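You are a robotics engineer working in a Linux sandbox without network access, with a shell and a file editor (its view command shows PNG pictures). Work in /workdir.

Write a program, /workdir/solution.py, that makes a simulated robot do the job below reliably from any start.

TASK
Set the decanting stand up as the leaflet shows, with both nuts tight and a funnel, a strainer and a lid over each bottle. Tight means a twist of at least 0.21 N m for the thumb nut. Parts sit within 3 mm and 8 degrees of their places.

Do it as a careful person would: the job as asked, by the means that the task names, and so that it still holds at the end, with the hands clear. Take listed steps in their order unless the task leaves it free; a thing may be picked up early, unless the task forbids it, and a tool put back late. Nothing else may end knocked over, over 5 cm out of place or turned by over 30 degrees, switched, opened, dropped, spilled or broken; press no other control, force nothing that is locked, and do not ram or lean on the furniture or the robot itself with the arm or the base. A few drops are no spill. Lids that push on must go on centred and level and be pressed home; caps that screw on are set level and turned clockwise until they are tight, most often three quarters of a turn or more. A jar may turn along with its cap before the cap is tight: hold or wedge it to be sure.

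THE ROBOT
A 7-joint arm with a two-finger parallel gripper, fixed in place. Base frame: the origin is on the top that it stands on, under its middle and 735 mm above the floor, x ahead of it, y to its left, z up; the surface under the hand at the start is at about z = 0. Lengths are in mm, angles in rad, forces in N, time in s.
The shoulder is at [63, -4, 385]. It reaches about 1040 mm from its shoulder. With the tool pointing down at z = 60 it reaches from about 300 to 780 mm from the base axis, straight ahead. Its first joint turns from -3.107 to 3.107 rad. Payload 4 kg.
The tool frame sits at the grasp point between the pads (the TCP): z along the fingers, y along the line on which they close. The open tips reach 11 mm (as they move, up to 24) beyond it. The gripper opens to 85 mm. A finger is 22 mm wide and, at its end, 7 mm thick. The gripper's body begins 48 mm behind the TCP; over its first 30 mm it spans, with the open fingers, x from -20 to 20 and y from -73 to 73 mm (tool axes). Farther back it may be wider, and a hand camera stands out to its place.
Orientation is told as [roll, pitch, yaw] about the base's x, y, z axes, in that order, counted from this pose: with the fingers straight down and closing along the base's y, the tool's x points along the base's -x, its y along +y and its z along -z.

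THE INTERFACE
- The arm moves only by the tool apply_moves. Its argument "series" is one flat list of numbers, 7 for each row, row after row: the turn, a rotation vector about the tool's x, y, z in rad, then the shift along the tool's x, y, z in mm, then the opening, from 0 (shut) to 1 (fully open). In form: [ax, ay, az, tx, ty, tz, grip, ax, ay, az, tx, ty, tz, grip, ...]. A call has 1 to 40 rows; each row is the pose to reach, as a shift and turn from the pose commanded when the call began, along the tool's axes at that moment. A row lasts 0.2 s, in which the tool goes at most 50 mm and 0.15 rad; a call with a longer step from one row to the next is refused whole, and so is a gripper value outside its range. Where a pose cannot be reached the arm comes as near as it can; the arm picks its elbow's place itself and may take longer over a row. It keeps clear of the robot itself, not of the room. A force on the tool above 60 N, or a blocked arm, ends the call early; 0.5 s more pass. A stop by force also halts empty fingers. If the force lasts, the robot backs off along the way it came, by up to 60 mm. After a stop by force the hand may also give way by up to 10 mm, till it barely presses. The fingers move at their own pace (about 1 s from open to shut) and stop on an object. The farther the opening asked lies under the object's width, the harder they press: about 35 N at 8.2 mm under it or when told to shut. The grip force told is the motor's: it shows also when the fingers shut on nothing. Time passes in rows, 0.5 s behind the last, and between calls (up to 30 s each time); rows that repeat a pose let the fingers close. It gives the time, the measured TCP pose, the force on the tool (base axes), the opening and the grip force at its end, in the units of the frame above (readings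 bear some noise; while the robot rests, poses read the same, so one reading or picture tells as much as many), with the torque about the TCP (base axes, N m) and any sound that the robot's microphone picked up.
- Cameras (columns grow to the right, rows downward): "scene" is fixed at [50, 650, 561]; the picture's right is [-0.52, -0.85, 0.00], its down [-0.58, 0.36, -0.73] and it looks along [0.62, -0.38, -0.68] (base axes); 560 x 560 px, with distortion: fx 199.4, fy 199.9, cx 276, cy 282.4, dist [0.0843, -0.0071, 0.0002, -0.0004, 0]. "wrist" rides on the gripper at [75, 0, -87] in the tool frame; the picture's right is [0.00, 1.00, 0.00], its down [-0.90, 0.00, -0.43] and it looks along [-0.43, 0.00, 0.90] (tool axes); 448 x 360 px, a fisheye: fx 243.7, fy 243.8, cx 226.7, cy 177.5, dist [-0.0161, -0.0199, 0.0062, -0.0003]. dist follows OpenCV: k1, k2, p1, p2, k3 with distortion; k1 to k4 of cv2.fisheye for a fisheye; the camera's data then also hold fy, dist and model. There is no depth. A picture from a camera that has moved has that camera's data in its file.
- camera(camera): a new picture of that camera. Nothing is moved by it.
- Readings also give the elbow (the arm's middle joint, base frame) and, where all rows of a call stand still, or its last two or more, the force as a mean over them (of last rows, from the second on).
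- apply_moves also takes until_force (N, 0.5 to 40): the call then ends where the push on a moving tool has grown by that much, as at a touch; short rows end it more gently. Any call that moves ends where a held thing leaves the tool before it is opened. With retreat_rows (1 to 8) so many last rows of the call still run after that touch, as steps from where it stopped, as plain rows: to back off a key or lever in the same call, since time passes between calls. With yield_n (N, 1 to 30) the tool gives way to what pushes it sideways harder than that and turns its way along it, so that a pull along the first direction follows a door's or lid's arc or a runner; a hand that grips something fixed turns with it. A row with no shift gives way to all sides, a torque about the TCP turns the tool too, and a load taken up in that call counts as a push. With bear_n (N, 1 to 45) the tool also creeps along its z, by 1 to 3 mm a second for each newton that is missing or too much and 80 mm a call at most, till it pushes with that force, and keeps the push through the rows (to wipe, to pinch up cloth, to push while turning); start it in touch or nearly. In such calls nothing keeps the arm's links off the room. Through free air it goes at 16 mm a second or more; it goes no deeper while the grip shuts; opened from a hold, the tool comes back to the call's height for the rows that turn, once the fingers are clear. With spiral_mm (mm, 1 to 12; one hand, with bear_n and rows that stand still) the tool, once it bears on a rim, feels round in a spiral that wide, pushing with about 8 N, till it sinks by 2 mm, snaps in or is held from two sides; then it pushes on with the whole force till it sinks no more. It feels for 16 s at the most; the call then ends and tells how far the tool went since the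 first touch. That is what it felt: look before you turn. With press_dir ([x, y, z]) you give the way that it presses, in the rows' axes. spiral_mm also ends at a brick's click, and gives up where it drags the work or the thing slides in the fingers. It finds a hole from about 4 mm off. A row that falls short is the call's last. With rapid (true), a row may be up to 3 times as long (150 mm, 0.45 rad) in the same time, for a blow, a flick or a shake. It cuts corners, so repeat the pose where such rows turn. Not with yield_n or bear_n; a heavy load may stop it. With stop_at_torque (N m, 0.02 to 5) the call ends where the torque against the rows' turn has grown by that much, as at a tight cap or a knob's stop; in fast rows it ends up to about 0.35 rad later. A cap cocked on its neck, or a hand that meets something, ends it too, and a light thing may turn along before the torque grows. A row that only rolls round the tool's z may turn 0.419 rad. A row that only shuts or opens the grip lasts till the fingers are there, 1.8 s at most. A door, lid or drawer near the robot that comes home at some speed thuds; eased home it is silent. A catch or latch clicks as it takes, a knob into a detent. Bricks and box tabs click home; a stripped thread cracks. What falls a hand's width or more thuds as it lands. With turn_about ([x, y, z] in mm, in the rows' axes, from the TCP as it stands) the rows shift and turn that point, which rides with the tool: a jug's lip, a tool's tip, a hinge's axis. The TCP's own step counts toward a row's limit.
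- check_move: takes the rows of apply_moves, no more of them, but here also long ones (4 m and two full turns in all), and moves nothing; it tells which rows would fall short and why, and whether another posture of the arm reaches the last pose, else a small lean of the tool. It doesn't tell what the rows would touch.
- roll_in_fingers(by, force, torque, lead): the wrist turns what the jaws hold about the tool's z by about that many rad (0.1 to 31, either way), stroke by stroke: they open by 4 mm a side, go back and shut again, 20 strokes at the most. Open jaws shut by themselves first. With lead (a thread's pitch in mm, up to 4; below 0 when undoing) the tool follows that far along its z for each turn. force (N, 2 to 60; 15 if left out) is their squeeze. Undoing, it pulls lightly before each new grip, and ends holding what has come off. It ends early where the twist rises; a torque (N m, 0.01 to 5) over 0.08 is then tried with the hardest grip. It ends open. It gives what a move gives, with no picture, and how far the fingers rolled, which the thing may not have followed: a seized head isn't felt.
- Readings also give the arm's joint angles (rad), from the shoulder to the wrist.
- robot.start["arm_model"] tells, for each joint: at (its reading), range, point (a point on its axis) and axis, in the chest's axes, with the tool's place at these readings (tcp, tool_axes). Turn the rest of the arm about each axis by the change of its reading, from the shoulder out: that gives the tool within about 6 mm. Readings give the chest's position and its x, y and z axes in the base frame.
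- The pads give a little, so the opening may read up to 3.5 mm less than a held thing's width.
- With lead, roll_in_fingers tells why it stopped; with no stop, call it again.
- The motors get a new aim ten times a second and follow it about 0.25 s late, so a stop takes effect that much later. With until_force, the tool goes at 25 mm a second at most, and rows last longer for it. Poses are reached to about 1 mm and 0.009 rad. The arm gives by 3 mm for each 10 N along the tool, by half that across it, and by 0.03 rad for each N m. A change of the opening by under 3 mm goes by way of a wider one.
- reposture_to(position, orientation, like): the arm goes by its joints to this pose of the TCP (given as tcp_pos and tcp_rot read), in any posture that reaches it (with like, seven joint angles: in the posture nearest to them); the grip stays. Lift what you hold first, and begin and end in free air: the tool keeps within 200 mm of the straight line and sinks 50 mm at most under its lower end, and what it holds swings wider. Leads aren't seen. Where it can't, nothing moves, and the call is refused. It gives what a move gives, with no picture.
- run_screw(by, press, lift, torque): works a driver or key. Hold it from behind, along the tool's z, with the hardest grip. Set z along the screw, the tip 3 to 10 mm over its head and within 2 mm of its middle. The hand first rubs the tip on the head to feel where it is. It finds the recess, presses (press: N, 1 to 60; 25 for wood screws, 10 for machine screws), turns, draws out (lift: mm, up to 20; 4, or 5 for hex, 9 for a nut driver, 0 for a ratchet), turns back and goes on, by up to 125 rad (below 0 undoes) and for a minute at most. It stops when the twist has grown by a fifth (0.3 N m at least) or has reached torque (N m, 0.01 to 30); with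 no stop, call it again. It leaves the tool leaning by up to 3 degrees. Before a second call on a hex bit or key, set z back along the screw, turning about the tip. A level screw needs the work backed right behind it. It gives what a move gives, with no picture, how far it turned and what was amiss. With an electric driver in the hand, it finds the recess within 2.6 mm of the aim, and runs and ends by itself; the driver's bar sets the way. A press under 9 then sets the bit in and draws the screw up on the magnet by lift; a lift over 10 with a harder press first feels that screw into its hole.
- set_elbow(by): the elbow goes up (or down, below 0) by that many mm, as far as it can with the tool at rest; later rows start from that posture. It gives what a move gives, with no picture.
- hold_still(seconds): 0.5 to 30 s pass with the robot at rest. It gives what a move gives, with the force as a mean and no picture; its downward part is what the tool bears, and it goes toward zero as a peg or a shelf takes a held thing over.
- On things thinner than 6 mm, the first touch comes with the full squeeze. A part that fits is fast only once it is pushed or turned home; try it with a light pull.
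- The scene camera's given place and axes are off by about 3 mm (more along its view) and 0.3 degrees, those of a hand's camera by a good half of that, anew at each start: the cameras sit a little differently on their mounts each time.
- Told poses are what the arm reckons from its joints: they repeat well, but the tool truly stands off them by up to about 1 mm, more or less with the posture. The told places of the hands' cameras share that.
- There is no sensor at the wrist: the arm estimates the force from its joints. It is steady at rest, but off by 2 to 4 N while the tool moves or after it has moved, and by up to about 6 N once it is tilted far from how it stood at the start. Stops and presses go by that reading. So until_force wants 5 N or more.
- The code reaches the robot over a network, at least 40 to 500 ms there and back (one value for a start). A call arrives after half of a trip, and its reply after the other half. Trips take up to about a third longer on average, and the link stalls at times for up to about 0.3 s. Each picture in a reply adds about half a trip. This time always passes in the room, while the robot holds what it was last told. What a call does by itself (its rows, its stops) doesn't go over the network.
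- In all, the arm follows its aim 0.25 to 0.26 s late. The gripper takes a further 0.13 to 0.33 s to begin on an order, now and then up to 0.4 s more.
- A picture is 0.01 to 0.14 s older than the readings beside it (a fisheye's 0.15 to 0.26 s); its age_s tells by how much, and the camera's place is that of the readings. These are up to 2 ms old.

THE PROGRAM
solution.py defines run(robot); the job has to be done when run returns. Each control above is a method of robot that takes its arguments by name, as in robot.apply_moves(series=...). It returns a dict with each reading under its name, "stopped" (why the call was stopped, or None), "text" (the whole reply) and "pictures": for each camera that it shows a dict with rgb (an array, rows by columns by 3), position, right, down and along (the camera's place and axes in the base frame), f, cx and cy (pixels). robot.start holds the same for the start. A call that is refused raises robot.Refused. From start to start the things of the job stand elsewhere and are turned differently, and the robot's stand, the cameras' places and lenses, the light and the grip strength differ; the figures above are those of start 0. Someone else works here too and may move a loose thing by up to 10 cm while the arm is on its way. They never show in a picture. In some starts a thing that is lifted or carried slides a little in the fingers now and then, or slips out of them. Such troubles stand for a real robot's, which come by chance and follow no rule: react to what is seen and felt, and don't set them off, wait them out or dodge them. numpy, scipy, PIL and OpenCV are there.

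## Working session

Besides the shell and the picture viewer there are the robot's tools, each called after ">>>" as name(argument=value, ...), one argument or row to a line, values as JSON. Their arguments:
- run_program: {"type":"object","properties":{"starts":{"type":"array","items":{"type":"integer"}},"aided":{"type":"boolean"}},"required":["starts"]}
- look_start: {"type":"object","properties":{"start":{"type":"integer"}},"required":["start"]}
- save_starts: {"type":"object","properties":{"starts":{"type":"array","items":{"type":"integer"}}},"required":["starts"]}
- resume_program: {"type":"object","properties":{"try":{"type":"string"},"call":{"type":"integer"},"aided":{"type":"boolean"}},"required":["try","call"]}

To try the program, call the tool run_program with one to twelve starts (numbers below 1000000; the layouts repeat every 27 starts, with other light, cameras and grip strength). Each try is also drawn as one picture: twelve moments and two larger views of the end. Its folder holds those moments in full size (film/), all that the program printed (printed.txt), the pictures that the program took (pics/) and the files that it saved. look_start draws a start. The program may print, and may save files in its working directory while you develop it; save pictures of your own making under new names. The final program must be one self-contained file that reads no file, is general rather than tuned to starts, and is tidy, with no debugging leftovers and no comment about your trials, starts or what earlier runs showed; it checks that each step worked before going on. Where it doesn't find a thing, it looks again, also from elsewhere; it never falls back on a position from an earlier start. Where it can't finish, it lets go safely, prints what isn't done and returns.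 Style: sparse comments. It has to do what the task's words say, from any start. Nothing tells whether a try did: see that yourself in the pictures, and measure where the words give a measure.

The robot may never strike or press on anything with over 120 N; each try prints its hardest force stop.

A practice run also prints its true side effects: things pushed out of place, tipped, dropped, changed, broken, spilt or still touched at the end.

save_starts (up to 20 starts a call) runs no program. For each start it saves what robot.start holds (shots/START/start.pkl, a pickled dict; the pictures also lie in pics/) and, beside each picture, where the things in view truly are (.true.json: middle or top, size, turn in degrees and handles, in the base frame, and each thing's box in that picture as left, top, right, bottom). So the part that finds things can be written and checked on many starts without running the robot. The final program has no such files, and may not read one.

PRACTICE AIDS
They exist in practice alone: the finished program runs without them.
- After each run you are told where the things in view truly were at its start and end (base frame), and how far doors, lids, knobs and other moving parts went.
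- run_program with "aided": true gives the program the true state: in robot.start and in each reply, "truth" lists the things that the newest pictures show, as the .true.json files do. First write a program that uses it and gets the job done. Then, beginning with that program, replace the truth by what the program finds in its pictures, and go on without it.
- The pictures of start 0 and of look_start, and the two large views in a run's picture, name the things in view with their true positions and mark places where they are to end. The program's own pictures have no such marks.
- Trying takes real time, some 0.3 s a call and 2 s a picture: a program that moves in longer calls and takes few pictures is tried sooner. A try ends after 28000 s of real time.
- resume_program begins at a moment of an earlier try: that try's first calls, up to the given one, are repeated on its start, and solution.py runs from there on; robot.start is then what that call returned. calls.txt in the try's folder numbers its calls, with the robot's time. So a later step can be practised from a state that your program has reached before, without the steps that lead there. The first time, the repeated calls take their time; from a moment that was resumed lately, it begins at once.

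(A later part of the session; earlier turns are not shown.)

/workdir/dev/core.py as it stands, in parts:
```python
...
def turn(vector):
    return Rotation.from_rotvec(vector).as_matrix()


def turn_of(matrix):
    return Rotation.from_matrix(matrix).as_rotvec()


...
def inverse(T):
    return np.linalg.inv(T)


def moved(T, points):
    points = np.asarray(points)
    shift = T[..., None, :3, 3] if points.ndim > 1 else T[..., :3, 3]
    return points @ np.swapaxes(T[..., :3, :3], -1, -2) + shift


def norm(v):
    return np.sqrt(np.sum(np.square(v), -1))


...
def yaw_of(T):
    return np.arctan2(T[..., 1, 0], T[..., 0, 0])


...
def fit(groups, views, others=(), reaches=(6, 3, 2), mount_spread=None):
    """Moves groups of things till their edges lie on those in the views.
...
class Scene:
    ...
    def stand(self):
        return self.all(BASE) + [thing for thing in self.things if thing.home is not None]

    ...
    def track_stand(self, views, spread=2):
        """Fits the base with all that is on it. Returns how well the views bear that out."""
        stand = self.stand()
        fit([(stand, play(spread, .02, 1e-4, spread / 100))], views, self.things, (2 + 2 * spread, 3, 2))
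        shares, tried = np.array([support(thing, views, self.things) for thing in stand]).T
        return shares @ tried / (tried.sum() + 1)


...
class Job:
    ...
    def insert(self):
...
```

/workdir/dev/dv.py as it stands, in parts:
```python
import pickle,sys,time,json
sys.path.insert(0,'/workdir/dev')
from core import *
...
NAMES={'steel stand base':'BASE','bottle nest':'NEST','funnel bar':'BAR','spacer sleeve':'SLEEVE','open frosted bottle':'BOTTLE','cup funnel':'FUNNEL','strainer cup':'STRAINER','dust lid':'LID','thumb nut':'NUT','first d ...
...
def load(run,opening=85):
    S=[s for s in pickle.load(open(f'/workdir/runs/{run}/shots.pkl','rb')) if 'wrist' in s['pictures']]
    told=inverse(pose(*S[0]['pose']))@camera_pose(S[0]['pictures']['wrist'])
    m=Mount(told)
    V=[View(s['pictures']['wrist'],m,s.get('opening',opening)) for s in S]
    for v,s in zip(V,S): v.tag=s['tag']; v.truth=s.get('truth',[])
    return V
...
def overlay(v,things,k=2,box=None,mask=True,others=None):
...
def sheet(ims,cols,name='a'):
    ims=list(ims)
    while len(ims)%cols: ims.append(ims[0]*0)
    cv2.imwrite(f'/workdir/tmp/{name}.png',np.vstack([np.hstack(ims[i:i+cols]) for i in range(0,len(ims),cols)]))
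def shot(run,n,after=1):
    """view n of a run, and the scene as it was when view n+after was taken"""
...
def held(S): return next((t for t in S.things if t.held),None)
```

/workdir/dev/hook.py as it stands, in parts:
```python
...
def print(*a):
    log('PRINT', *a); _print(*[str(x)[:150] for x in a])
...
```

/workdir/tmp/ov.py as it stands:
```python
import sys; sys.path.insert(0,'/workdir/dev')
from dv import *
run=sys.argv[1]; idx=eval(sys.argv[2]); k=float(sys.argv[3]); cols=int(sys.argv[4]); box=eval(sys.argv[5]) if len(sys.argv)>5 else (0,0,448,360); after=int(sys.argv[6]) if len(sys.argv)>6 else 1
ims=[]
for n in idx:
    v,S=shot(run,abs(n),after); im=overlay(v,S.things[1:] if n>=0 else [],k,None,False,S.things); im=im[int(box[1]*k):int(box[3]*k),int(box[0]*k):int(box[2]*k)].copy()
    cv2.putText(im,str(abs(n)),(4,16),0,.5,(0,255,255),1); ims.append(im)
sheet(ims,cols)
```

```bash
cd /workdir; grep -h "roll_in" runs/017_start22/log.txt | sed 's/joint angles.*chest axes: [^|]*//' | cut -c1-900 | sed -n '3p;5,7p'; for s in 4 11 22; do echo == $s; grep -E "feel_in|SLID|SETBACK|short|check_move|END|set_aside" runs/017_start$s/log.txt | sed -E 's/feel_in \[[^]]*\]//' | cut -c1-150; done
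```

```text
[ 800 c266 t593] roll_in_fingers t: 648.1 | tcp_pos: [285.2, 247.8, 151.8] | tcp_rot: [0.009, 0.005, 1.468] | contact_force: [-2.6, 0.3, 0.7] | mean force: [-2.48, 0.0, 0.34] | moment: [-0.04, -0.41, 0.03] | opening: 42.4 | gripper_force: 0.0 | | fingers rolled: 8.552 | strokes: 5 | stopped: the twist at the wrist rose to the torque asked for
[ 996 c296 t762] roll_in_fingers t: 824.0 | tcp_pos: [385.1, 377.6, 156.9] | tcp_rot: [-0.005, -0.003, 0.386] | contact_force: [-3.6, 1.1, 2.0] | mean force: [-3.38, 0.68, 2.08] | moment: [-0.28, -0.5, 0.11] | opening: 44.8 | gripper_force: 0.0 | | fingers rolled: 12.566 | strokes: 5
[1090 c297 t824] roll_in_fingers t: 888.2 | tcp_pos: [385.2, 377.5, 156.5] | tcp_rot: [-0.003, 0.009, -2.983] | contact_force: [-1.1, -1.1, 0.8] | mean force: [-1.31, -0.65, 1.13] | moment: [0.16, -0.13, 0.0] | opening: 45.2 | gripper_force: 0.1 | | fingers rolled: 9.442 | strokes: 6 | stopped: the twist at the wrist rose to the torque asked for
== 4
[ 143 c59 t131] t0 4 -> True -0.0 err [ 0.5  0.2 -0. ]
[ 193 c89 t179] t0 12 -> True 9.2 9.3+ 11.6 11.6+ 12.4 0.2+ err [ 0.1 -1.1  0.2]
[ 263 c127 t236] t0 12 -> True 9.1 9.3+ 12.0 8.9+ 9.0+ 8.7 9.0+ 9.1 9.1+ 0.1 err [ 0.2 -0.8  0.1]
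[ 323 c149 t280] t0 125 -> True 0.4 err [ 0.  -0.2  0.4]
[ 384 c171 t323] t0 125 -> True 2.1 err [0.7 0.1 2.1]
[ 434 c193 t362] t9 23 -> True 7.6 0.4+ err [0.3 0.1 0.4]
[ 479 c214 t397] t0 8 -> True 0.4 err [ 0.4 -0.3  0.4]
[ 782 c245 t628] t0 8 -> True 0.4 err [ 1.5 -0.3  0.4]
[1094 c276 t857] t0 40 -> True -0.4 err [ 0.6 -0.2 -0.4]
[1137 c297 t895] t11 40 -> True 2.9 err [-0.4 -0.9  2.9]
[1165 c315 t924] travel short [252.4 300.7 218.5]t0 [546.8 315.1 192. ]t0 296 [0.567, 0.836, -0.009, 1.29, 0.007, 1.014, -0.267]
[1165 c315 t924] install strainer SETBACK the strainer slipped out of the fingers
[1180 c324 t937] take strainer@[725.7 214.4  14.8] [v74 v75] [[[252.  300.4 126. ]t0 0] [[313.7 296.4 126. ]t0 0]] SETBACK the strainer is not where i
[1180 c324 t937] install strainer SETBACK the strainer is not where it was
[1226 c346 t974] t0 20 -> True 0.6 err [ 0.2 -0.1  0.6]
[1279 c367 t1011] t0 20 -> True 0.3 err [-0.3  0.1  0.3]
[1356 c401 t1063] t0 6 -> True 5.6 4.4+ 5.3 4.8+ 5.2 5.1+ 4.6 -1.2+ err [ 1.2 -0.2 -1.2]
[1390 c422 t1096] t11 6 -> True -0.4 err [ 0.7 -0.1 -0.4]
[1396 c427 t1102] END cpu 80 MB 307
== 11
[  54 c32 t55] travel short [-123.7  249.7  255.9]t6 [-125.6  255.1  395.7]t6 140 [1.047, 0.709, -1.943, 1.906, 0.731, 1.482, -0.922]
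[ 151 c61 t146] t0 4 -> True 1.8 err [-0.9  0.   1.8]
[ 190 c86 t190] t0 12 -> True 8.7 8.7+ 0.7 err [1.6 1.3 0.7]
[ 229 c107 t228] t1 12 -> True 0.1 err [-0.9 -0.6  0.1]
[ 289 c130 t275] t0 125 -> True 108.5 -0.1+ err [-1.3  0.1 -0.1]
[ 450 c184 t364] t0 125 -> True 106.4 106.5+ 106.8 106.4+ 106.6 106.3+ 106.7 106.1+ 106.5 106.6+ 106.7 106.7+ 107.0 106.4+ 106.5 6.3+ 6.3+ -2.5! err [
[ 577 c240 t457] t6 23 -> False 7.5 7.5+ 8.1 8.1+ 8.2 8.3+ 7.5 7.8+ 8.3 8.3+ 8.5 8.1+ 8.1 8.1+ 8.1 8.0+ 8.5 8.3+ err [-0.5 -0.3  8.3]
[ 661 c274 t514] t6 23 -> True 23.2 7.8+ 8.0+ 8.1 8.1+ 7.0 7.0+ 7.1 6.7+ 6.1 7.2+ 6.6 5.8+ 6.8 6.3+ 8.0 0.6+ err [-0.7  1.4  0.6]
[ 696 c295 t549] t0 8 -> True -0.1 err [-1.3 -0.4 -0.1]
[ 980 c326 t792] t0 8 -> True 0.1 err [-0.9  0.9  0.1]
[1334 c377 t1058] t0 40 -> True 6.0 6.4+ 7.3 7.5+ 5.7 6.2+ 6.3 6.6+ 5.9 6.5+ -0.1 err [-1.4 -0.1 -0.1]
[1390 c406 t1110] t1 40 -> True 5.7 5.8+ 7.6 7.3+ -0.6 err [-1.8 -0.6 -0.6]
[1431 c427 t1149] t0 20 -> True 1.4 err [-0.5  0.2  1.4]
[1479 c448 t1188] t0 20 -> True 0.4 err [-0.9  0.2  0.4]
[1516 c469 t1224] t0 6 -> True -0.5 err [-0.5 -0.2 -0.5]
[1552 c490 t1259] t0 6 -> True -0.7 err [-1.  -0.  -0.7]
[1559 c495 t1267] END cpu 67 MB 292
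== 22
[  51 c32 t49] travel short [-88.6 272.1 255.9]t6 [-91.1 279.5 356. ]t6 100 [0.81, 0.419, -1.635, 1.995, 0.503, 1.129, -0.576]
[ 155 c61 t144] t0 4 -> True 3.0 1.1!+ err [0.3 0.1 1.1]
[ 199 c90 t189] t0 12 -> True 13.4 13.4+ 13.2 13.2+ 1.5 err [-0.7 -1.1  1.5]
[ 294 c144 t268] t0 12 -> True 11.8 11.8+ 11.6 11.7+ 14.4 3.1+ 3.1+ 3.3 3.2+ 3.0 3.0+ 3.1 3.2+ 3.4 3.4+ 3.7 3.6+ 2.1 err [-1.6 -2.9  2.1]
[ 351 c166 t309] t0 125 -> True -0.1 err [ 0.2 -0.8 -0.1]
[ 413 c188 t352] t0 125 -> True 0.1 err [ 0.3 -0.3  0.1]
[ 512 c233 t420] t9 23 -> True 7.6 7.9+ 7.9 6.1+ 5.6 6.0+ 7.9 8.6+ 9.6 8.2+ 7.9 6.8+ -0.3 err [-0.3 -1.1 -0.3]
[ 553 c254 t455] t0 8 -> True 0.4 err [ 0.8 -0.7  0.4]
[ 836 c285 t684] t0 8 -> True 0.1 err [ 0.6 -0.7  0.1]
[1203 c348 t964] t0 40 -> True 5.8 6.0+ 6.9 7.3+ 5.8 5.8+ 7.9 8.4+ 5.5 5.3+ 5.9 6.1+ 7.1 6.4+ 9.4 8.6+ -0.5 err [-0.8 -2.  -0.5]
[1271 c378 t1011] t0 40 -> True 6.3 6.4+ 6.5 7.4+ 5.5 -0.4!+ err [-0.9 -1.5 -0.4]
[1316 c399 t1047] t0 20 -> True 0.5 err [-0.4 -0.2  0.5]
[1366 c425 t1096] set_aside  -> None 
[1401 c443 t1127] t0 20 -> True 0.6 err [ 0.8 -1.2  0.6]
[1437 c464 t1160] t11 6 -> True -0.7 err [ 0.1 -0.6 -0.7]
[1555 c517 t1240] t11 6 -> True 5.6 5.3+ 5.5 5.3+ 4.8 4.4+ 5.3 4.9+ 4.6 4.0+ 4.4 4.2+ 4.2 4.0+ 4.9 4.5+ -1.2 err [-1.  -1.6 -1.2]
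[1561 c522 t1247] END cpu 78 MB 306
```

View /workdir/runs/017_start22/film.png

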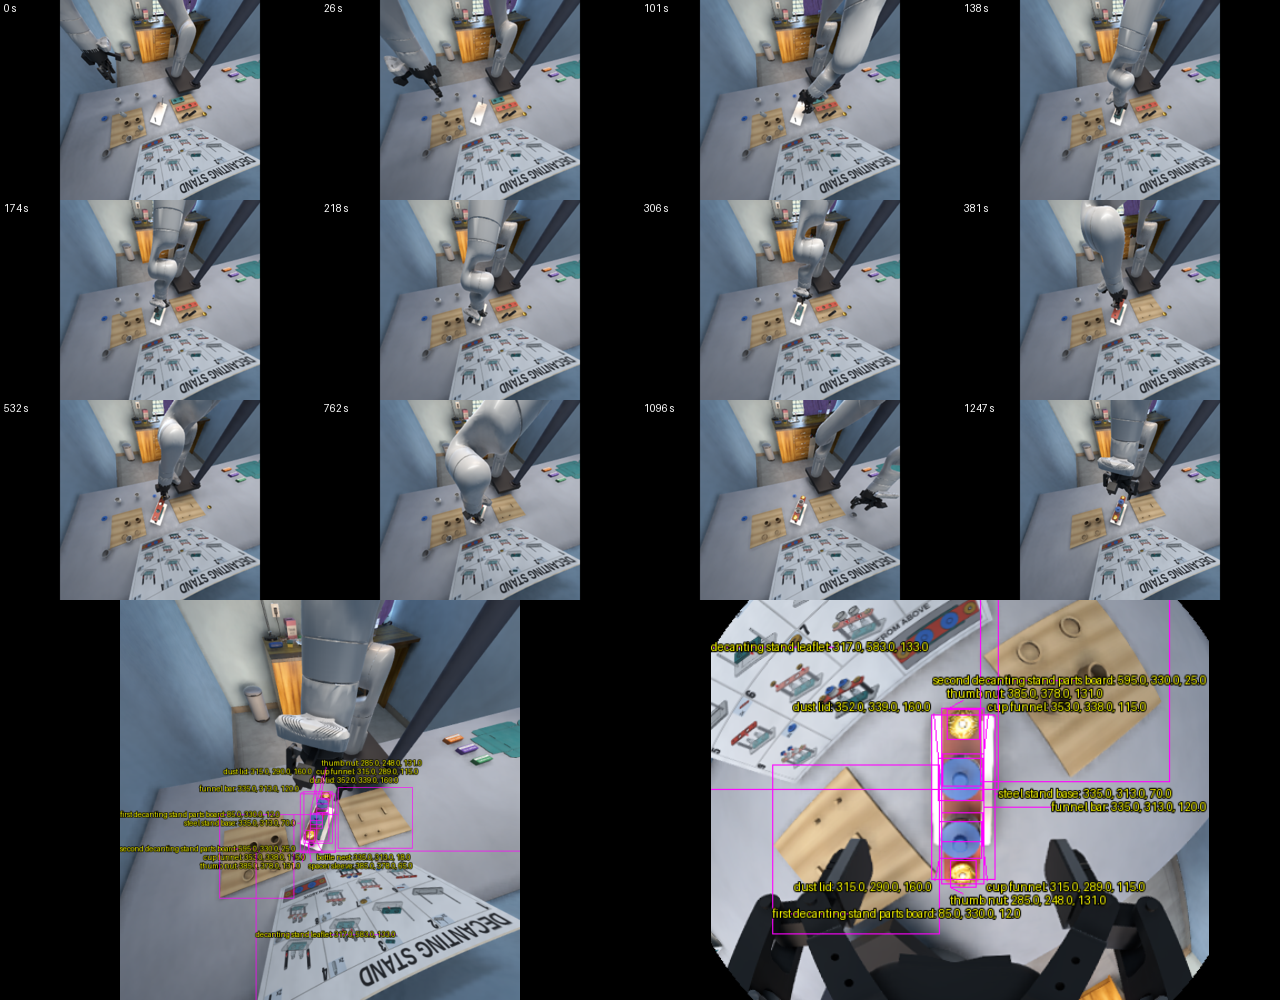

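```bash
cd /workdir && for d in runs/017_start* runs/010_start{12,14,17,19,2,21,24,26,7,9}; do echo $d $(ls -l --time-style=+%T $d/v/0.pkl $d/log.txt $d/film.png $d/shots.pkl 2>/dev/null | awk '{print $6}' | tr '\n' ' '); done; ls runs runs/017_start4; ls -l --time-style=+%T solution.py; head -c 600 runs/017_start4/calls.txt
```

```text
runs/017_start11 00:00:00 22:49:22 22:23:27
runs/017_start22 00:00:00 22:49:24 22:23:27
runs/017_start4 00:00:00 22:46:38 22:23:26
runs/010_start12 00:00:00 20:32:48
runs/010_start14 00:00:00 20:33:38
runs/010_start17 00:00:00 20:33:28
runs/010_start19 00:00:00 20:32:51
runs/010_start2 00:00:00 20:33:39
runs/010_start21 00:00:00 20:33:22
runs/010_start24 00:00:00 20:32:44
runs/010_start26 00:00:00 20:33:14
runs/010_start7 00:00:00 20:33:19
runs/010_start9 00:00:00 20:32:51
runs:
003_start2
004_start4
005_start3
006_start4
007_start4
008_start4
009_start10
009_start13
009_start15
009_start5
009_start6
009_start8
010_start12
010_start14
010_start17
010_start19
010_start2
010_start21
010_start24
010_start26
010_start7
010_start9
011_start4
012_start4
013_start4
014_start4
017_start11
017_start22
017_start4

runs/017_start4:
calls.txt
film
film.png
log.txt
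pics
printed.txt
solution.py
v
-rw-r--r-- 1 agent agent 79960 22:23:04 solution.py
1 1.0 s apply_moves
2 5.3 s apply_moves
3 5.5 s camera
4 8.3 s apply_moves
5 8.5 s camera
6 11.4 s apply_moves
7 11.6 s camera
8 16.4 s apply_moves
9 16.6 s camera
10 18.8 s apply_moves
11 19.0 s camera
12 20.8 s apply_moves
13 21.0 s camera
14 23.2 s apply_moves
15 23.4 s camera
16 25.5 s apply_moves
17 25.7 s camera
18 28.1 s apply_moves
19 28.3 s camera
20 30.3 s apply_moves
21 30.5 s camera
22 32.6 s apply_moves
23 32.7 s camera
24 35.2 s apply_moves
25 35.3 s camera
26 37.0 s apply_moves
27 37.1 s camera
28 39.2 s apply_moves
29 39.4 s camera
30 46.9 s apply_moves
31 47.1 s camera
32 79.7
```

```bash
cd /workdir && export OPENBLAS_NUM_THREADS=1; grep -E "survey  |weigh_up|track_stand|feel_in|check " runs/017_start22/log.txt | sed -E 's/^\[[^]]*\]//; s/-> None//; s/leaflet.*base/base/; s/ bottle@.*mount/ mount/' | cut -c1-140 | head -70; python3 - <<'E'
import pickle
d=pickle.load(open('/workdir/runs/017_start22/v/62.pkl','rb'))
for t in d['truth']:
    if 'nut' in t['name'] or 'base' in t['name']: print(t)
E
```

```text
 survey   base@[335.8 313.8  69.3] strainer@[727.2 462.3  14.5] strainer@[588.8 432.8  22.5] mount [ 3.2  1.1 -0.5]
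 weigh_up v22  [-0.5  0.1 30.8]t0 0.77 [-1.1  0.1 -0. ]
 track_stand [v22] -> 0.76 [336.5 314.3  -0.2] 52.4
 feel_in [336.9 314.1  40.8]t0 4 -> True 3.0 1.1!+ err [0.3 0.1 1.1]
 check nest@[336.4 314.3  18. ] [v23]  nest@[338.3 316.9  18. ] 0.81
 weigh_up v27  [-2.4  0.1 59.4]t0 0.67 [-1.9  0.1 -0. ]
 track_stand [v27] -> 0.75 [335.4 314.2  -0.2] 52.3
 feel_in [320.  293.8  73.4]t0 12 -> True 13.4 13.4+ 13.2 13.2+ 1.5 err [-0.7 -1.1  1.5]
 check bottle@[318.6 292.2  54. ] [v28]  bottle@[317.3 292.7  54. ] 0.55
 weigh_up v32  [-2.4  0.  59.5]t0 0.63 [-2.4  0.  -0.2]
 track_stand [v32] -> 0.71 [335.  313.7  -0.2] 52.5
 feel_in [357.1 342.7  73.5]t0 12 -> True 11.8 11.8+ 11.6 11.7+ 14.4 3.1+ 3.1+ 3.3 3.2+ 3.0 3.0+ 3.1 3.2+ 3.4 3.4+ 3.7 3.6+ 2.1 err [-1.6 -2
 check bottle@[355.7 341.   54. ] [v33]  bottle@[354. 340.  54.] 0.51
 weigh_up v37  [-2.   0.3 97.8]t0 0.77 [-1.8  0.3 -0.1]
 track_stand [v37] -> 0.69 [335.4 313.6  -0.2] 52.3
 feel_in [286.3 250.2 111.8]t0 125 -> True -0.1 err [ 0.2 -0.8 -0.1]
 check sleeve@[285.3 248.7  65. ] [v38]  sleeve@[285.5 249.8  65. ] 0.82
 weigh_up v42  [-1.3  0.4 97.9]t0 0.80 [-1.6  0.4 -0. ]
 track_stand [v42] -> 0.66 [334.8 313.4  -0.2] 52.2
 feel_in [385.9 379.1 111.9]t0 125 -> True 0.1 err [ 0.3 -0.3  0.1]
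 check sleeve@[385.1 378.2  65. ] [v43]  sleeve@[385.3 379.8  65. ] 0.69
 weigh_up v47  [ 0.1  0.1 20. ]t9 0.76 [-1.4  0.1 -0.3]
 track_stand [v47] -> 0.59 [335.7 313.4  -0.2] 52.1
 feel_in [337.9 311.7 135.8]t9 23 -> True 7.6 7.9+ 7.9 6.1+ 5.6 6.0+ 7.9 8.6+ 9.6 8.2+ 7.9 6.8+ -0.3 err [-0.3 -1.1 -0.3]
 check bar@[335.6 313.4 120. ] [v48]  bar@[336.5 313.7 119.9] 0.79
 weigh_up v52  [-1.8 -0.  25.3]t0 0.60 [-1.7 -0.   0. ]
 track_stand [v52] -> 0.69 [334.6 313.4  -0.2] 52.2
 feel_in [285.  250.3 156.3]t0 8 -> True 0.4 err [ 0.8 -0.7  0.4]
 check nut@[284.1 248.7 138. ] [v53]  nut@[284.2 249.5 138. ] 0.67
 track_stand [v54] 1 -> 0.59 [334.8 313.   -0.2] 51.9
 weigh_up v58  [-2.1 -0.  26.2]t0 0.67 [-1.6 -0.  -0. ]
 track_stand [v58] -> 0.65 [333.4 313.8  -0.2] 51.6
 feel_in [385.7 379.6 157.2]t0 8 -> True 0.1 err [ 0.6 -0.7  0.1]
 check nut@[384.1 378.2 138. ] [v59]  nut@[384.7 379.4 138. ] 0.57
 track_stand [v60] 1 -> 0.61 [333.3 313.6  -0.2] 52.0
 weigh_up v64  [-1.1  0.1 66.7]t0 0.58 [-1.   0.1  0.2]
 track_stand [v64] -> 0.59 [334.2 313.8  -0.2] 52.4
 feel_in [316.  290.5 150.8]t0 40 -> True 5.8 6.0+ 6.9 7.3+ 5.8 5.8+ 7.9 8.4+ 5.5 5.3+ 5.9 6.1+ 7.1 6.4+ 9.4 8.6+ -0.5 err [-0.8 -2.  -0.5]
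 check funnel@[315.5 289.8 115. ] [v65]  funnel@[314.7 290.3 115. ] 0.64
 weigh_up v69  [-1.2  0.1 66.9]t0 0.47 [-1.3  0.1  0.1]
 track_stand [v69] -> 0.68 [334.2 313.9  -0.2] 52.3
 feel_in [353.7 339.7 150.9]t0 40 -> True 6.3 6.4+ 6.5 7.4+ 5.5 -0.4!+ err [-0.9 -1.5 -0.4]
 check funnel@[353.1 338.9 115. ] [v70]  funnel@[352.6 339.6 115. ] 0.55
 weigh_up v74  [-1.6  0.  44.8]t0 0.67 [-1.3  0.   0.1]
 track_stand [v74] -> 0.62 [334.6 313.5  -0.2] 52.3
 feel_in [315.7 291.1 170.8]t0 20 -> True 0.5 err [-0.4 -0.2  0.5]
 check strainer@[314.7 289.8 140.5] [v75]  strainer@[314.2 291.  140.5] 0.65
 weigh_up v79  [-10.5  -0.1  41.8]t22 0.63 [-0.8 -0.1  0.2]
 weigh_up v80  [-10.4  -0.2  41.9]t22 0.53 [-0.7 -0.2  0.2]
 weigh_up v84  [-1.2  0.2 44.3]t0 0.72 [-1.3  0.2  0.1]
 track_stand [v84] -> 0.65 [334.6 314.1  -0.2] 52.2
 feel_in [353.6 340.8 170.3]t0 20 -> True 0.6 err [ 0.8 -1.2  0.6]
 check strainer@[352.7 339.8 140.5] [v85]  strainer@[352.8 340.3 140.5] 0.65
 weigh_up v89  [ 1.5  0.  38.7]t11 0.50 [-1.5  0.   0. ]
 track_stand [v89] -> 0.64 [334.8 314.   -0.2] 52.4
 feel_in [317.9 295.8 187.3]t11 6 -> True -0.7 err [ 0.1 -0.6 -0.7]
 check lid@[314.2 291.1 160. ] [v90]  lid@[314.4 292.  160. ] 0.59
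 weigh_up v94  [-4.2  0.2 39.1]t11 0.58 [-0.8  0.2  0. ]
 track_stand [v94] -> 0.60 [334.9 314.3  -0.2] 52.3
 feel_in [350.8 337.7 188.2]t11 6 -> True 5.6 5.3+ 5.5 5.3+ 4.8 4.4+ 5.3 4.9+ 4.6 4.0+ 4.4 4.2+ 4.2 4.0+ 4.9 4.5+ -1.2 err [-1.  -1.6 -1.2]
 check lid@[353.1 340.4 160. ] [v95]  lid@[352.  340.6 160. ] 0.72
{'name': 'steel stand base', 'centre': [335.0, 313.0, 70.0], 'size': [200.0, 90.0, 139.0], 'yaw': 52.0, 'tilt': 0, 'foot_top_z': [0.0, 139.0]}
{'name': 'thumb nut', 'centre': [385.0, 378.0, 131.0], 'size': [30.0, 30.0, 14.0], 'yaw': -59.0, 'tilt': 0, 'foot_top_z': [124.0, 138.0]}
{'name': 'thumb nut', 'centre': [285.0, 248.0, 131.0], 'size': [30.0, 30.0, 14.0], 'yaw': -164.0, 'tilt': 0, 'foot_top_z': [124.0, 138.0]}
```

```bash
cd /workdir && export OPENBLAS_NUM_THREADS=1 && cat > tmp/g2.py <<'E'
import sys; sys.path.insert(0,'/workdir/dev')
from dv import *
run=sys.argv[1]; ims=[]
for n in eval(sys.argv[2]):
    v,S=shot(run,n,0); ld=held(S)
    if ld:
        others=[t for t in S.things if t is not ld]
        fit([([ld],(1.2,1,.4,.005,.01,.015))],[v],others,(4,2,2)); S.track_stand([v])
    else: v,S=shot(run,n,1)
    im=overlay(v,S.things[1:],2.6,None,False,S.things)[0:int(290*2.6),int(80*2.6):int(380*2.6)].copy(); cv2.putText(im,str(n),(4,16),0,.5,(0,255,255),1); ims.append(im)
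sheet(ims,2)
E
python3 tmp/g2.py 017_start22 '[22,23,27,32]'
```

```text
(no output)
```

View /workdir/tmp/a.png

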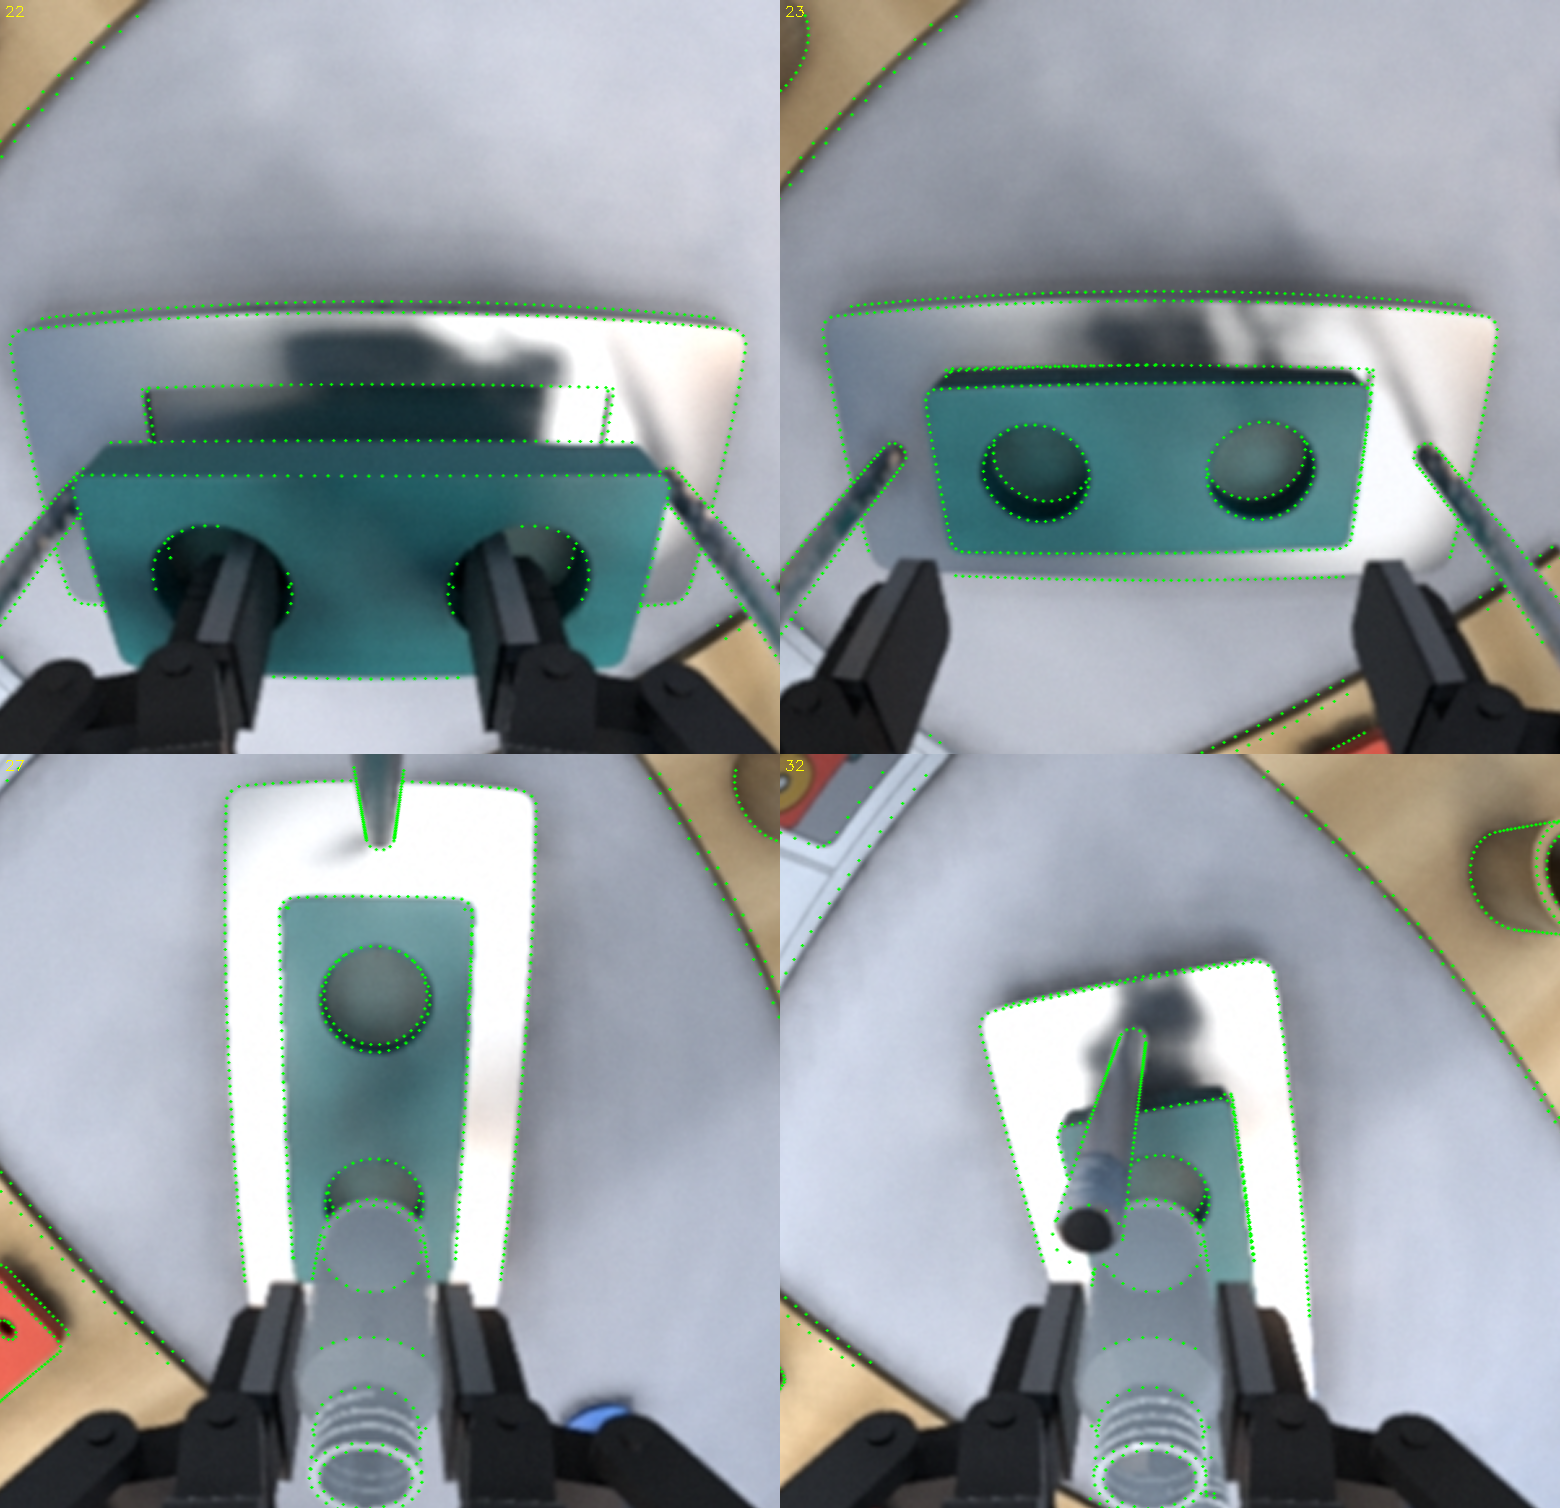

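```bash
cd /workdir && export OPENBLAS_NUM_THREADS=1 && cat > tmp/tr.py <<'E'
import pickle,sys,glob
run=glob.glob('/workdir/runs/'+sys.argv[1]+'*')[0]
for n in eval(sys.argv[2]):
    d=pickle.load(open(f'{run}/v/{n}.pkl','rb'))
    print(n,'c',d['call'],[ (t['name'].split()[-1],t['centre'],t['yaw'],t['tilt'],t['foot_top_z']) for t in d['truth'] if any(k in t['name'] for k in sys.argv[3].split(','))])
E
python3 tmp/tr.py 017_start22 '[21,22,23,27,28,32,33]' nest,base; python3 tmp/ov.py 017_start22 '[-22,-23]' 3.4 2 '(110,100,340,240)' 0
```

```text
21 c 51 [('base', [336.0, 313.0, 70.0], 52.0, 0, [0.0, 139.0]), ('nest', [130.0, 252.0, 16.0], 0.0, 0, [8.0, 24.0])]
22 c 58 [('base', [336.0, 313.0, 70.0], 52.0, 0, [0.0, 139.0]), ('nest', [335.0, 315.0, 51.0], -128.0, 0, [43.0, 59.0])]
23 c 65 [('base', [336.0, 313.0, 70.0], 52.0, 0, [0.0, 139.0]), ('nest', [338.0, 315.0, 20.0], -128.0, 2, [10.0, 30.0])]
27 c 80 [('base', [336.0, 313.0, 70.0], 52.0, 0, [0.0, 139.0]), ('nest', [338.0, 315.0, 20.0], -128.0, 2, [10.0, 30.0])]
28 c 94 [('base', [336.0, 313.0, 70.0], 52.0, 0, [0.0, 139.0]), ('nest', [338.0, 316.0, 20.0], -128.0, 2, [10.0, 30.0])]
32 c 109 [('base', [336.0, 313.0, 70.0], 52.0, 0, [0.0, 139.0]), ('nest', [338.0, 316.0, 20.0], -128.0, 2, [10.0, 30.0])]
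33 c 148 [('base', [336.0, 313.0, 70.0], 52.0, 0, [0.0, 139.0]), ('nest', [336.0, 313.0, 18.0], -128.0, 0, [10.0, 26.0])]
```

View /workdir/tmp/a.png

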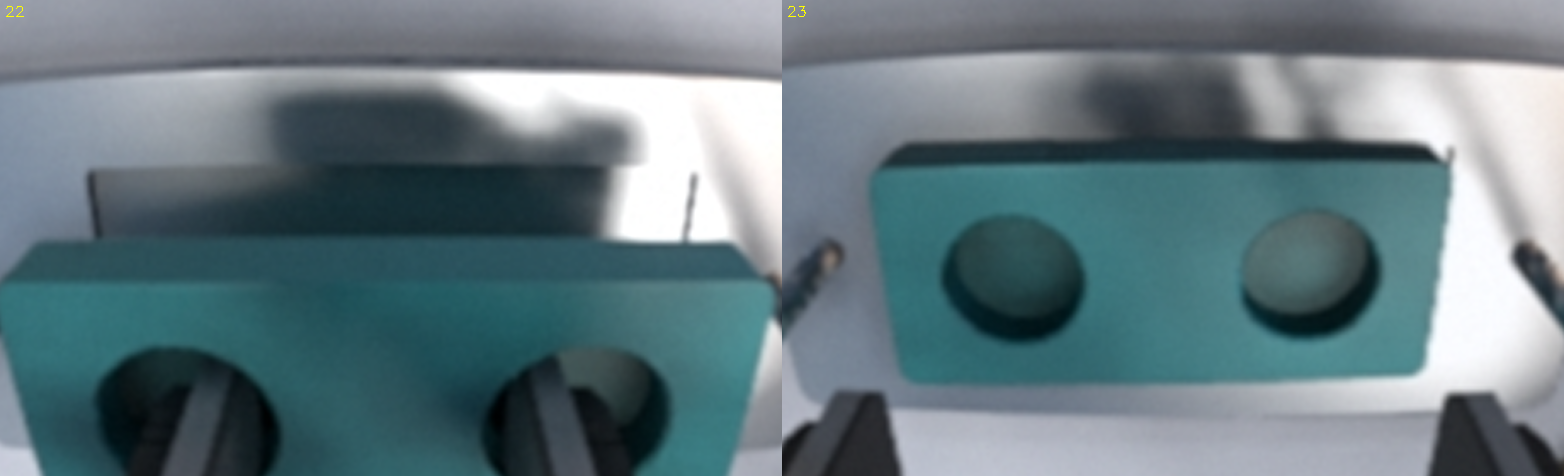

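```bash
cd /workdir && export OPENBLAS_NUM_THREADS=1 && cat > tmp/g3.py <<'E'
import sys,glob; sys.path.insert(0,'/workdir/dev')
from dv import *
inv={v:k for k,v in NAMES.items()}
def tru(v,th,c):
    k=next(k for k in inv if getattr(core,k) is th.shape); C=[np.array(t['centre']) for t in v.truth if t['name']==inv[k]]
    return min(C,key=lambda x:norm(x-c)) if C else c*np.nan
for run in sys.argv[1:]:
    N=len(glob.glob(f'/workdir/runs/{run}/v/*.pkl')); print(run)
    for n in range(19,N):
        d=pickle.load(open(f'/workdir/runs/{run}/v/{n}.pkl','rb'))
        if not any(t[2] for t in d['things']): continue
        v,S=shot(run,n,0); ld=held(S); others=[t for t in S.things if t is not ld]; T0=ld.T.copy()
        fit([([ld],(1.2,1,.4,.005,.01,.015))],[v],others,(4,2,2)); S.track_stand([v]); b=S.stand()[0]
        c=moved(v.tool@ld.T,ld.shape.centre); R=v.tool[:3,:3]; lev=turn(Z*yaw_of(v.tool))
        e1=(c-tru(v,ld,c))@lev; e2=(b.centre-tru(v,b,b.centre))@lev
        print(n,f'{ld.shape.name:8}','yaw%4.0f'%np.degrees(yaw_of(v.tool)),'dload',(ld.T-T0)[:3,3].round(1),'load-true',e1.round(1),'base-true',e2.round(1),'rel',(e1-e2)[:2].round(1))
    print('mount',(v.mount.T@inverse(v.mount.told))[:3,3],1000*turn_of(v.mount.T[:3,:3]@v.mount.told[:3,:3].T))
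E
python3 tmp/g3.py 017_start22 017_start11 017_start4; sed -n '52,66p' runs/017_start22/calls.txt | tr '\n' ';'
```

```text
017_start22
22 nest     yaw -38 dload [-1.1  0.1 -0. ] load-true [-0.3  1.7 -0.9] base-true [-0.6  1.3 -0.7] rel [0.3 0.5]
27 bottle   yaw  53 dload [-1.9  0.1 -0. ] load-true [ 0.9  1.4 -0.4] base-true [ 0.5  1.3 -0.7] rel [0.4 0. ]
32 bottle   yaw  42 dload [-2.4  0.  -0.2] load-true [ 0.2  1.5 -0.7] base-true [-0.3  1.3 -0.7] rel [0.5 0.2]
37 sleeve   yaw  52 dload [-1.8  0.3 -0.1] load-true [ 1.4  1.3 -0.3] base-true [ 0.   0.9 -0.7] rel [1.4 0.3]
42 sleeve   yaw  42 dload [-1.6  0.4 -0. ] load-true [1.1 1.8 0.3] base-true [-0.6  1.2 -0.7] rel [1.8 0.6]
47 bar      yaw -38 dload [-1.4  0.1 -0.3] load-true [-0.9  1.3 -0.7] base-true [-0.5  0.1 -0.7] rel [-0.4  1.2]
52 nut      yaw  62 dload [-1.7 -0.   0. ] load-true [1.5 1.2 0.4] base-true [-0.4  1.6 -0.7] rel [ 1.8 -0.3]
58 nut      yaw  42 dload [-1.6 -0.  -0. ] load-true [ 0.9  2.2 -0.2] base-true [-0.7  1.8 -0.7] rel [1.7 0.4]
64 funnel   yaw  52 dload [-1.   0.1  0.2] load-true [ 0.1  1.6 -0.2] base-true [ 0.1  1.3 -0.7] rel [-0.1  0.3]
69 funnel   yaw  52 dload [-1.3  0.1  0.1] load-true [ 0.2  1.8 -0.3] base-true [ 0.2  1.3 -0.7] rel [0.  0.5]
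74 strainer yaw  52 dload [-1.3  0.   0.1] load-true [ 1.2  1.5 -0.3] base-true [ 0.1  0.8 -0.7] rel [1.1 0.8]
79 strainer yaw  30 dload [-0.8 -0.1  0.2] load-true [ 1.2  2.3 -0.5] base-true [-0.2  0.7 -0.7] rel [1.3 1.6]
80 strainer yaw  67 dload [ 0.1 -0.1  0.2] load-true [ 1.   1.5 -0.6] base-true [ 0.3  0.7 -0.7] rel [0.7 0.8]
84 strainer yaw  42 dload [-1.3  0.2  0.1] load-true [ 1.1  1.5 -0.6] base-true [ 0.4  1.2 -0.7] rel [0.8 0.3]
89 lid      yaw  52 dload [-1.5  0.   0. ] load-true [ 0.9  1.5 -0.6] base-true [ 0.6  0.9 -0.7] rel [0.3 0.6]
94 lid      yaw  52 dload [-0.8  0.2  0. ] load-true [ 1.7  0.7 -0.2] base-true [ 1.   1.  -0.7] rel [ 0.7 -0.3]
mount [ 2.79  1.57 -0.76] [-5.36 -4.08 -0.44]
017_start11
22 nest     yaw 101 dload [-0.8  0.  -0.2] load-true [-0.6 -1.1 -1.1] base-true [ 0.  -1.3 -0.8] rel [-0.6  0.2]
27 bottle   yaw  40 dload [-2.2 -0.2 -0.2] load-true [ 0.4 -1.4 -0.3] base-true [ 0.9 -1.  -0.8] rel [-0.4 -0.4]
32 bottle   yaw  41 dload [-2.7  0.  -0.2] load-true [ 0.  -1.4 -0.7] base-true [ 0.5 -1.6 -0.8] rel [-0.5  0.2]
37 sleeve   yaw  30 dload [-0.8 -0.2  0. ] load-true [ 0.4 -1.1 -0.9] base-true [ 0.7 -0.6 -0.8] rel [-0.3 -0.5]
42 sleeve   yaw 101 dload [-0.9 -0.1 -0.2] load-true [-1.  -1.  -3.5] base-true [-1.3 -0.9 -0.8] rel [ 0.3 -0. ]
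47 bar      yaw 100 dload [-0.7  0.1 -0.4] load-true [ 0.6 -1.2 -0.7] base-true [-0.7 -0.9 -0.8] rel [ 1.3 -0.3]
48 bar      yaw 100 dload [-0.2  0.   0. ] load-true [-0.2 -1.4 -0.2] base-true [-0.7 -1.3 -0.8] rel [ 0.6 -0. ]
49 bar      yaw  99 dload [-0.3  0.  -0.1] load-true [ 0.4 -1.7 -0.4] base-true [-0.9 -1.3 -0.8] rel [ 1.3 -0.4]
54 nut      yaw  80 dload [-1.4 -0.1 -0. ] load-true [ 0.3 -1.  -0.8] base-true [-0.  -0.6 -0.8] rel [ 0.3 -0.4]
60 nut      yaw 100 dload [-0.3  0.1  0.1] load-true [ 0.6 -1.  -0.6] base-true [-1.1 -0.3 -0.8] rel [ 1.7 -0.7]
66 funnel   yaw  40 dload [-2.4  0.1 -0. ] load-true [ 0.4 -1.1 -0.2] base-true [ 0.  -1.5 -0.8] rel [0.4 0.4]
71 funnel   yaw  40 dload [-2.2  0.1 -0.2] load-true [ 0.7 -1.1 -0.9] base-true [-0.  -1.7 -0.8] rel [0.8 0.5]
76 strainer yaw  40 dload [-1.   0.1  0.3] load-true [ 1.8 -1.2  1.2] base-true [ 0.2 -1.4 -0.8] rel [1.6 0.2]
81 strainer yaw  50 dload [-1.3 -0.   0.1] load-true [ 0.9 -1.4 -0.1] base-true [-0.2 -1.4 -0.8] rel [ 1.1 -0. ]
86 lid      yaw  40 dload [-0.8 -0.   0.1] load-true [ 1.6 -1.  -0.6] base-true [ 0.3 -1.4 -0.8] rel [1.3 0.4]
91 lid      yaw  80 dload [-0.8 -0.1  0.1] load-true [ 1.2 -1.1 -0.5] base-true [-1.1 -1.2 -0.8] rel [2.2 0.1]
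mount [ 0.97  0.42 -2.61] [ 0.84 -2.49 -4.96]
017_start4
22 nest     yaw  87 dload [-0.2  0.1  0. ] load-true [-0.9  0.9 -0.8] base-true [-0.4 -0.1 -0.7] rel [-0.5  0.9]
27 bottle   yaw  37 dload [0.4 0.1 0. ] load-true [-1.9  0.5  0.1] base-true [-0.6  0.6 -0.7] rel [-1.3 -0.1]
32 bottle   yaw  27 dload [ 0.5 -0.1 -0.2] load-true [-2.3  0.5 -0.4] base-true [-0.5  0.5 -0.7] rel [-1.8 -0. ]
37 sleeve   yaw  17 dload [-0.8  0.2 -0. ] load-true [-0.8  0.5 -0.2] base-true [ 0.9  0.1 -0.7] rel [-1.7  0.4]
42 sleeve   yaw  97 dload [ 0.3 -0.   0.2] load-true [0.1 0.6 1.6] base-true [ 0.1  0.4 -0.7] rel [0.  0.2]
47 bar      yaw  87 dload [-0.4  0.1 -0.1] load-true [-1.8  0.6  0.7] base-true [-0.5  0.  -0.7] rel [-1.3  0.6]
52 nut      yaw  37 dload [1.  0.1 0.1] load-true [-1.1 -0.1 -0.6] base-true [-0.1  0.  -0.7] rel [-1.  -0.1]
58 nut      yaw  77 dload [-0.2  0.   0.1] load-true [-0.8  1.2  0.4] base-true [-0.1  1.4 -0.7] rel [-0.7 -0.2]
64 funnel   yaw  27 dload [0.1 0.1 0.2] load-true [-1.7  0.8 -0.8] base-true [-0.8 -0.4 -0.7] rel [-0.9  1.2]
69 funnel   yaw   7 dload [ 0.  -0.1  0. ] load-true [-3.5  0.3 -3. ] base-true [ 0.1 -0.1 -0.7] rel [-3.6  0.4]
82 strainer yaw  27 dload [0.8 0.  0.2] load-true [-1.6  0.3  0.3] base-true [-0.2 -0.5 -0.7] rel [-1.3  0.9]
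87 strainer yaw  47 dload [0.2 0.  0.1] load-true [-1.9  0.5 -0.1] base-true [-0.5 -0.3 -0.7] rel [-1.4  0.9]
92 lid      yaw  27 dload [-0.1  0.2  0.1] load-true [-0.9  0.  -0.6] base-true [-0.1 -0.2 -0.7] rel [-0.8  0.2]
97 lid      yaw  57 dload [ 0.8 -0.1  0.1] load-true [-0.4  0.9 -0.8] base-true [-0.4  0.5 -0.7] rel [0.  0.4]
mount [-2.37  2.19  1.95] [-3.6   2.75  2.51]
52 124.1 s apply_moves;53 126.4 s apply_moves;54 128.6 s apply_moves;55 130.2 s apply_moves;56 130.7 s check_move;57 137.5 s apply_moves;58 137.7 s camera;59 139.7 s apply_moves;60 142.0 s apply_moves;61 143.7 s apply_moves;62 145.7 s apply_moves;63 147.3 s apply_moves;64 149.2 s apply_moves;65 149.4 s camera;66 154.1 s apply_moves;
```

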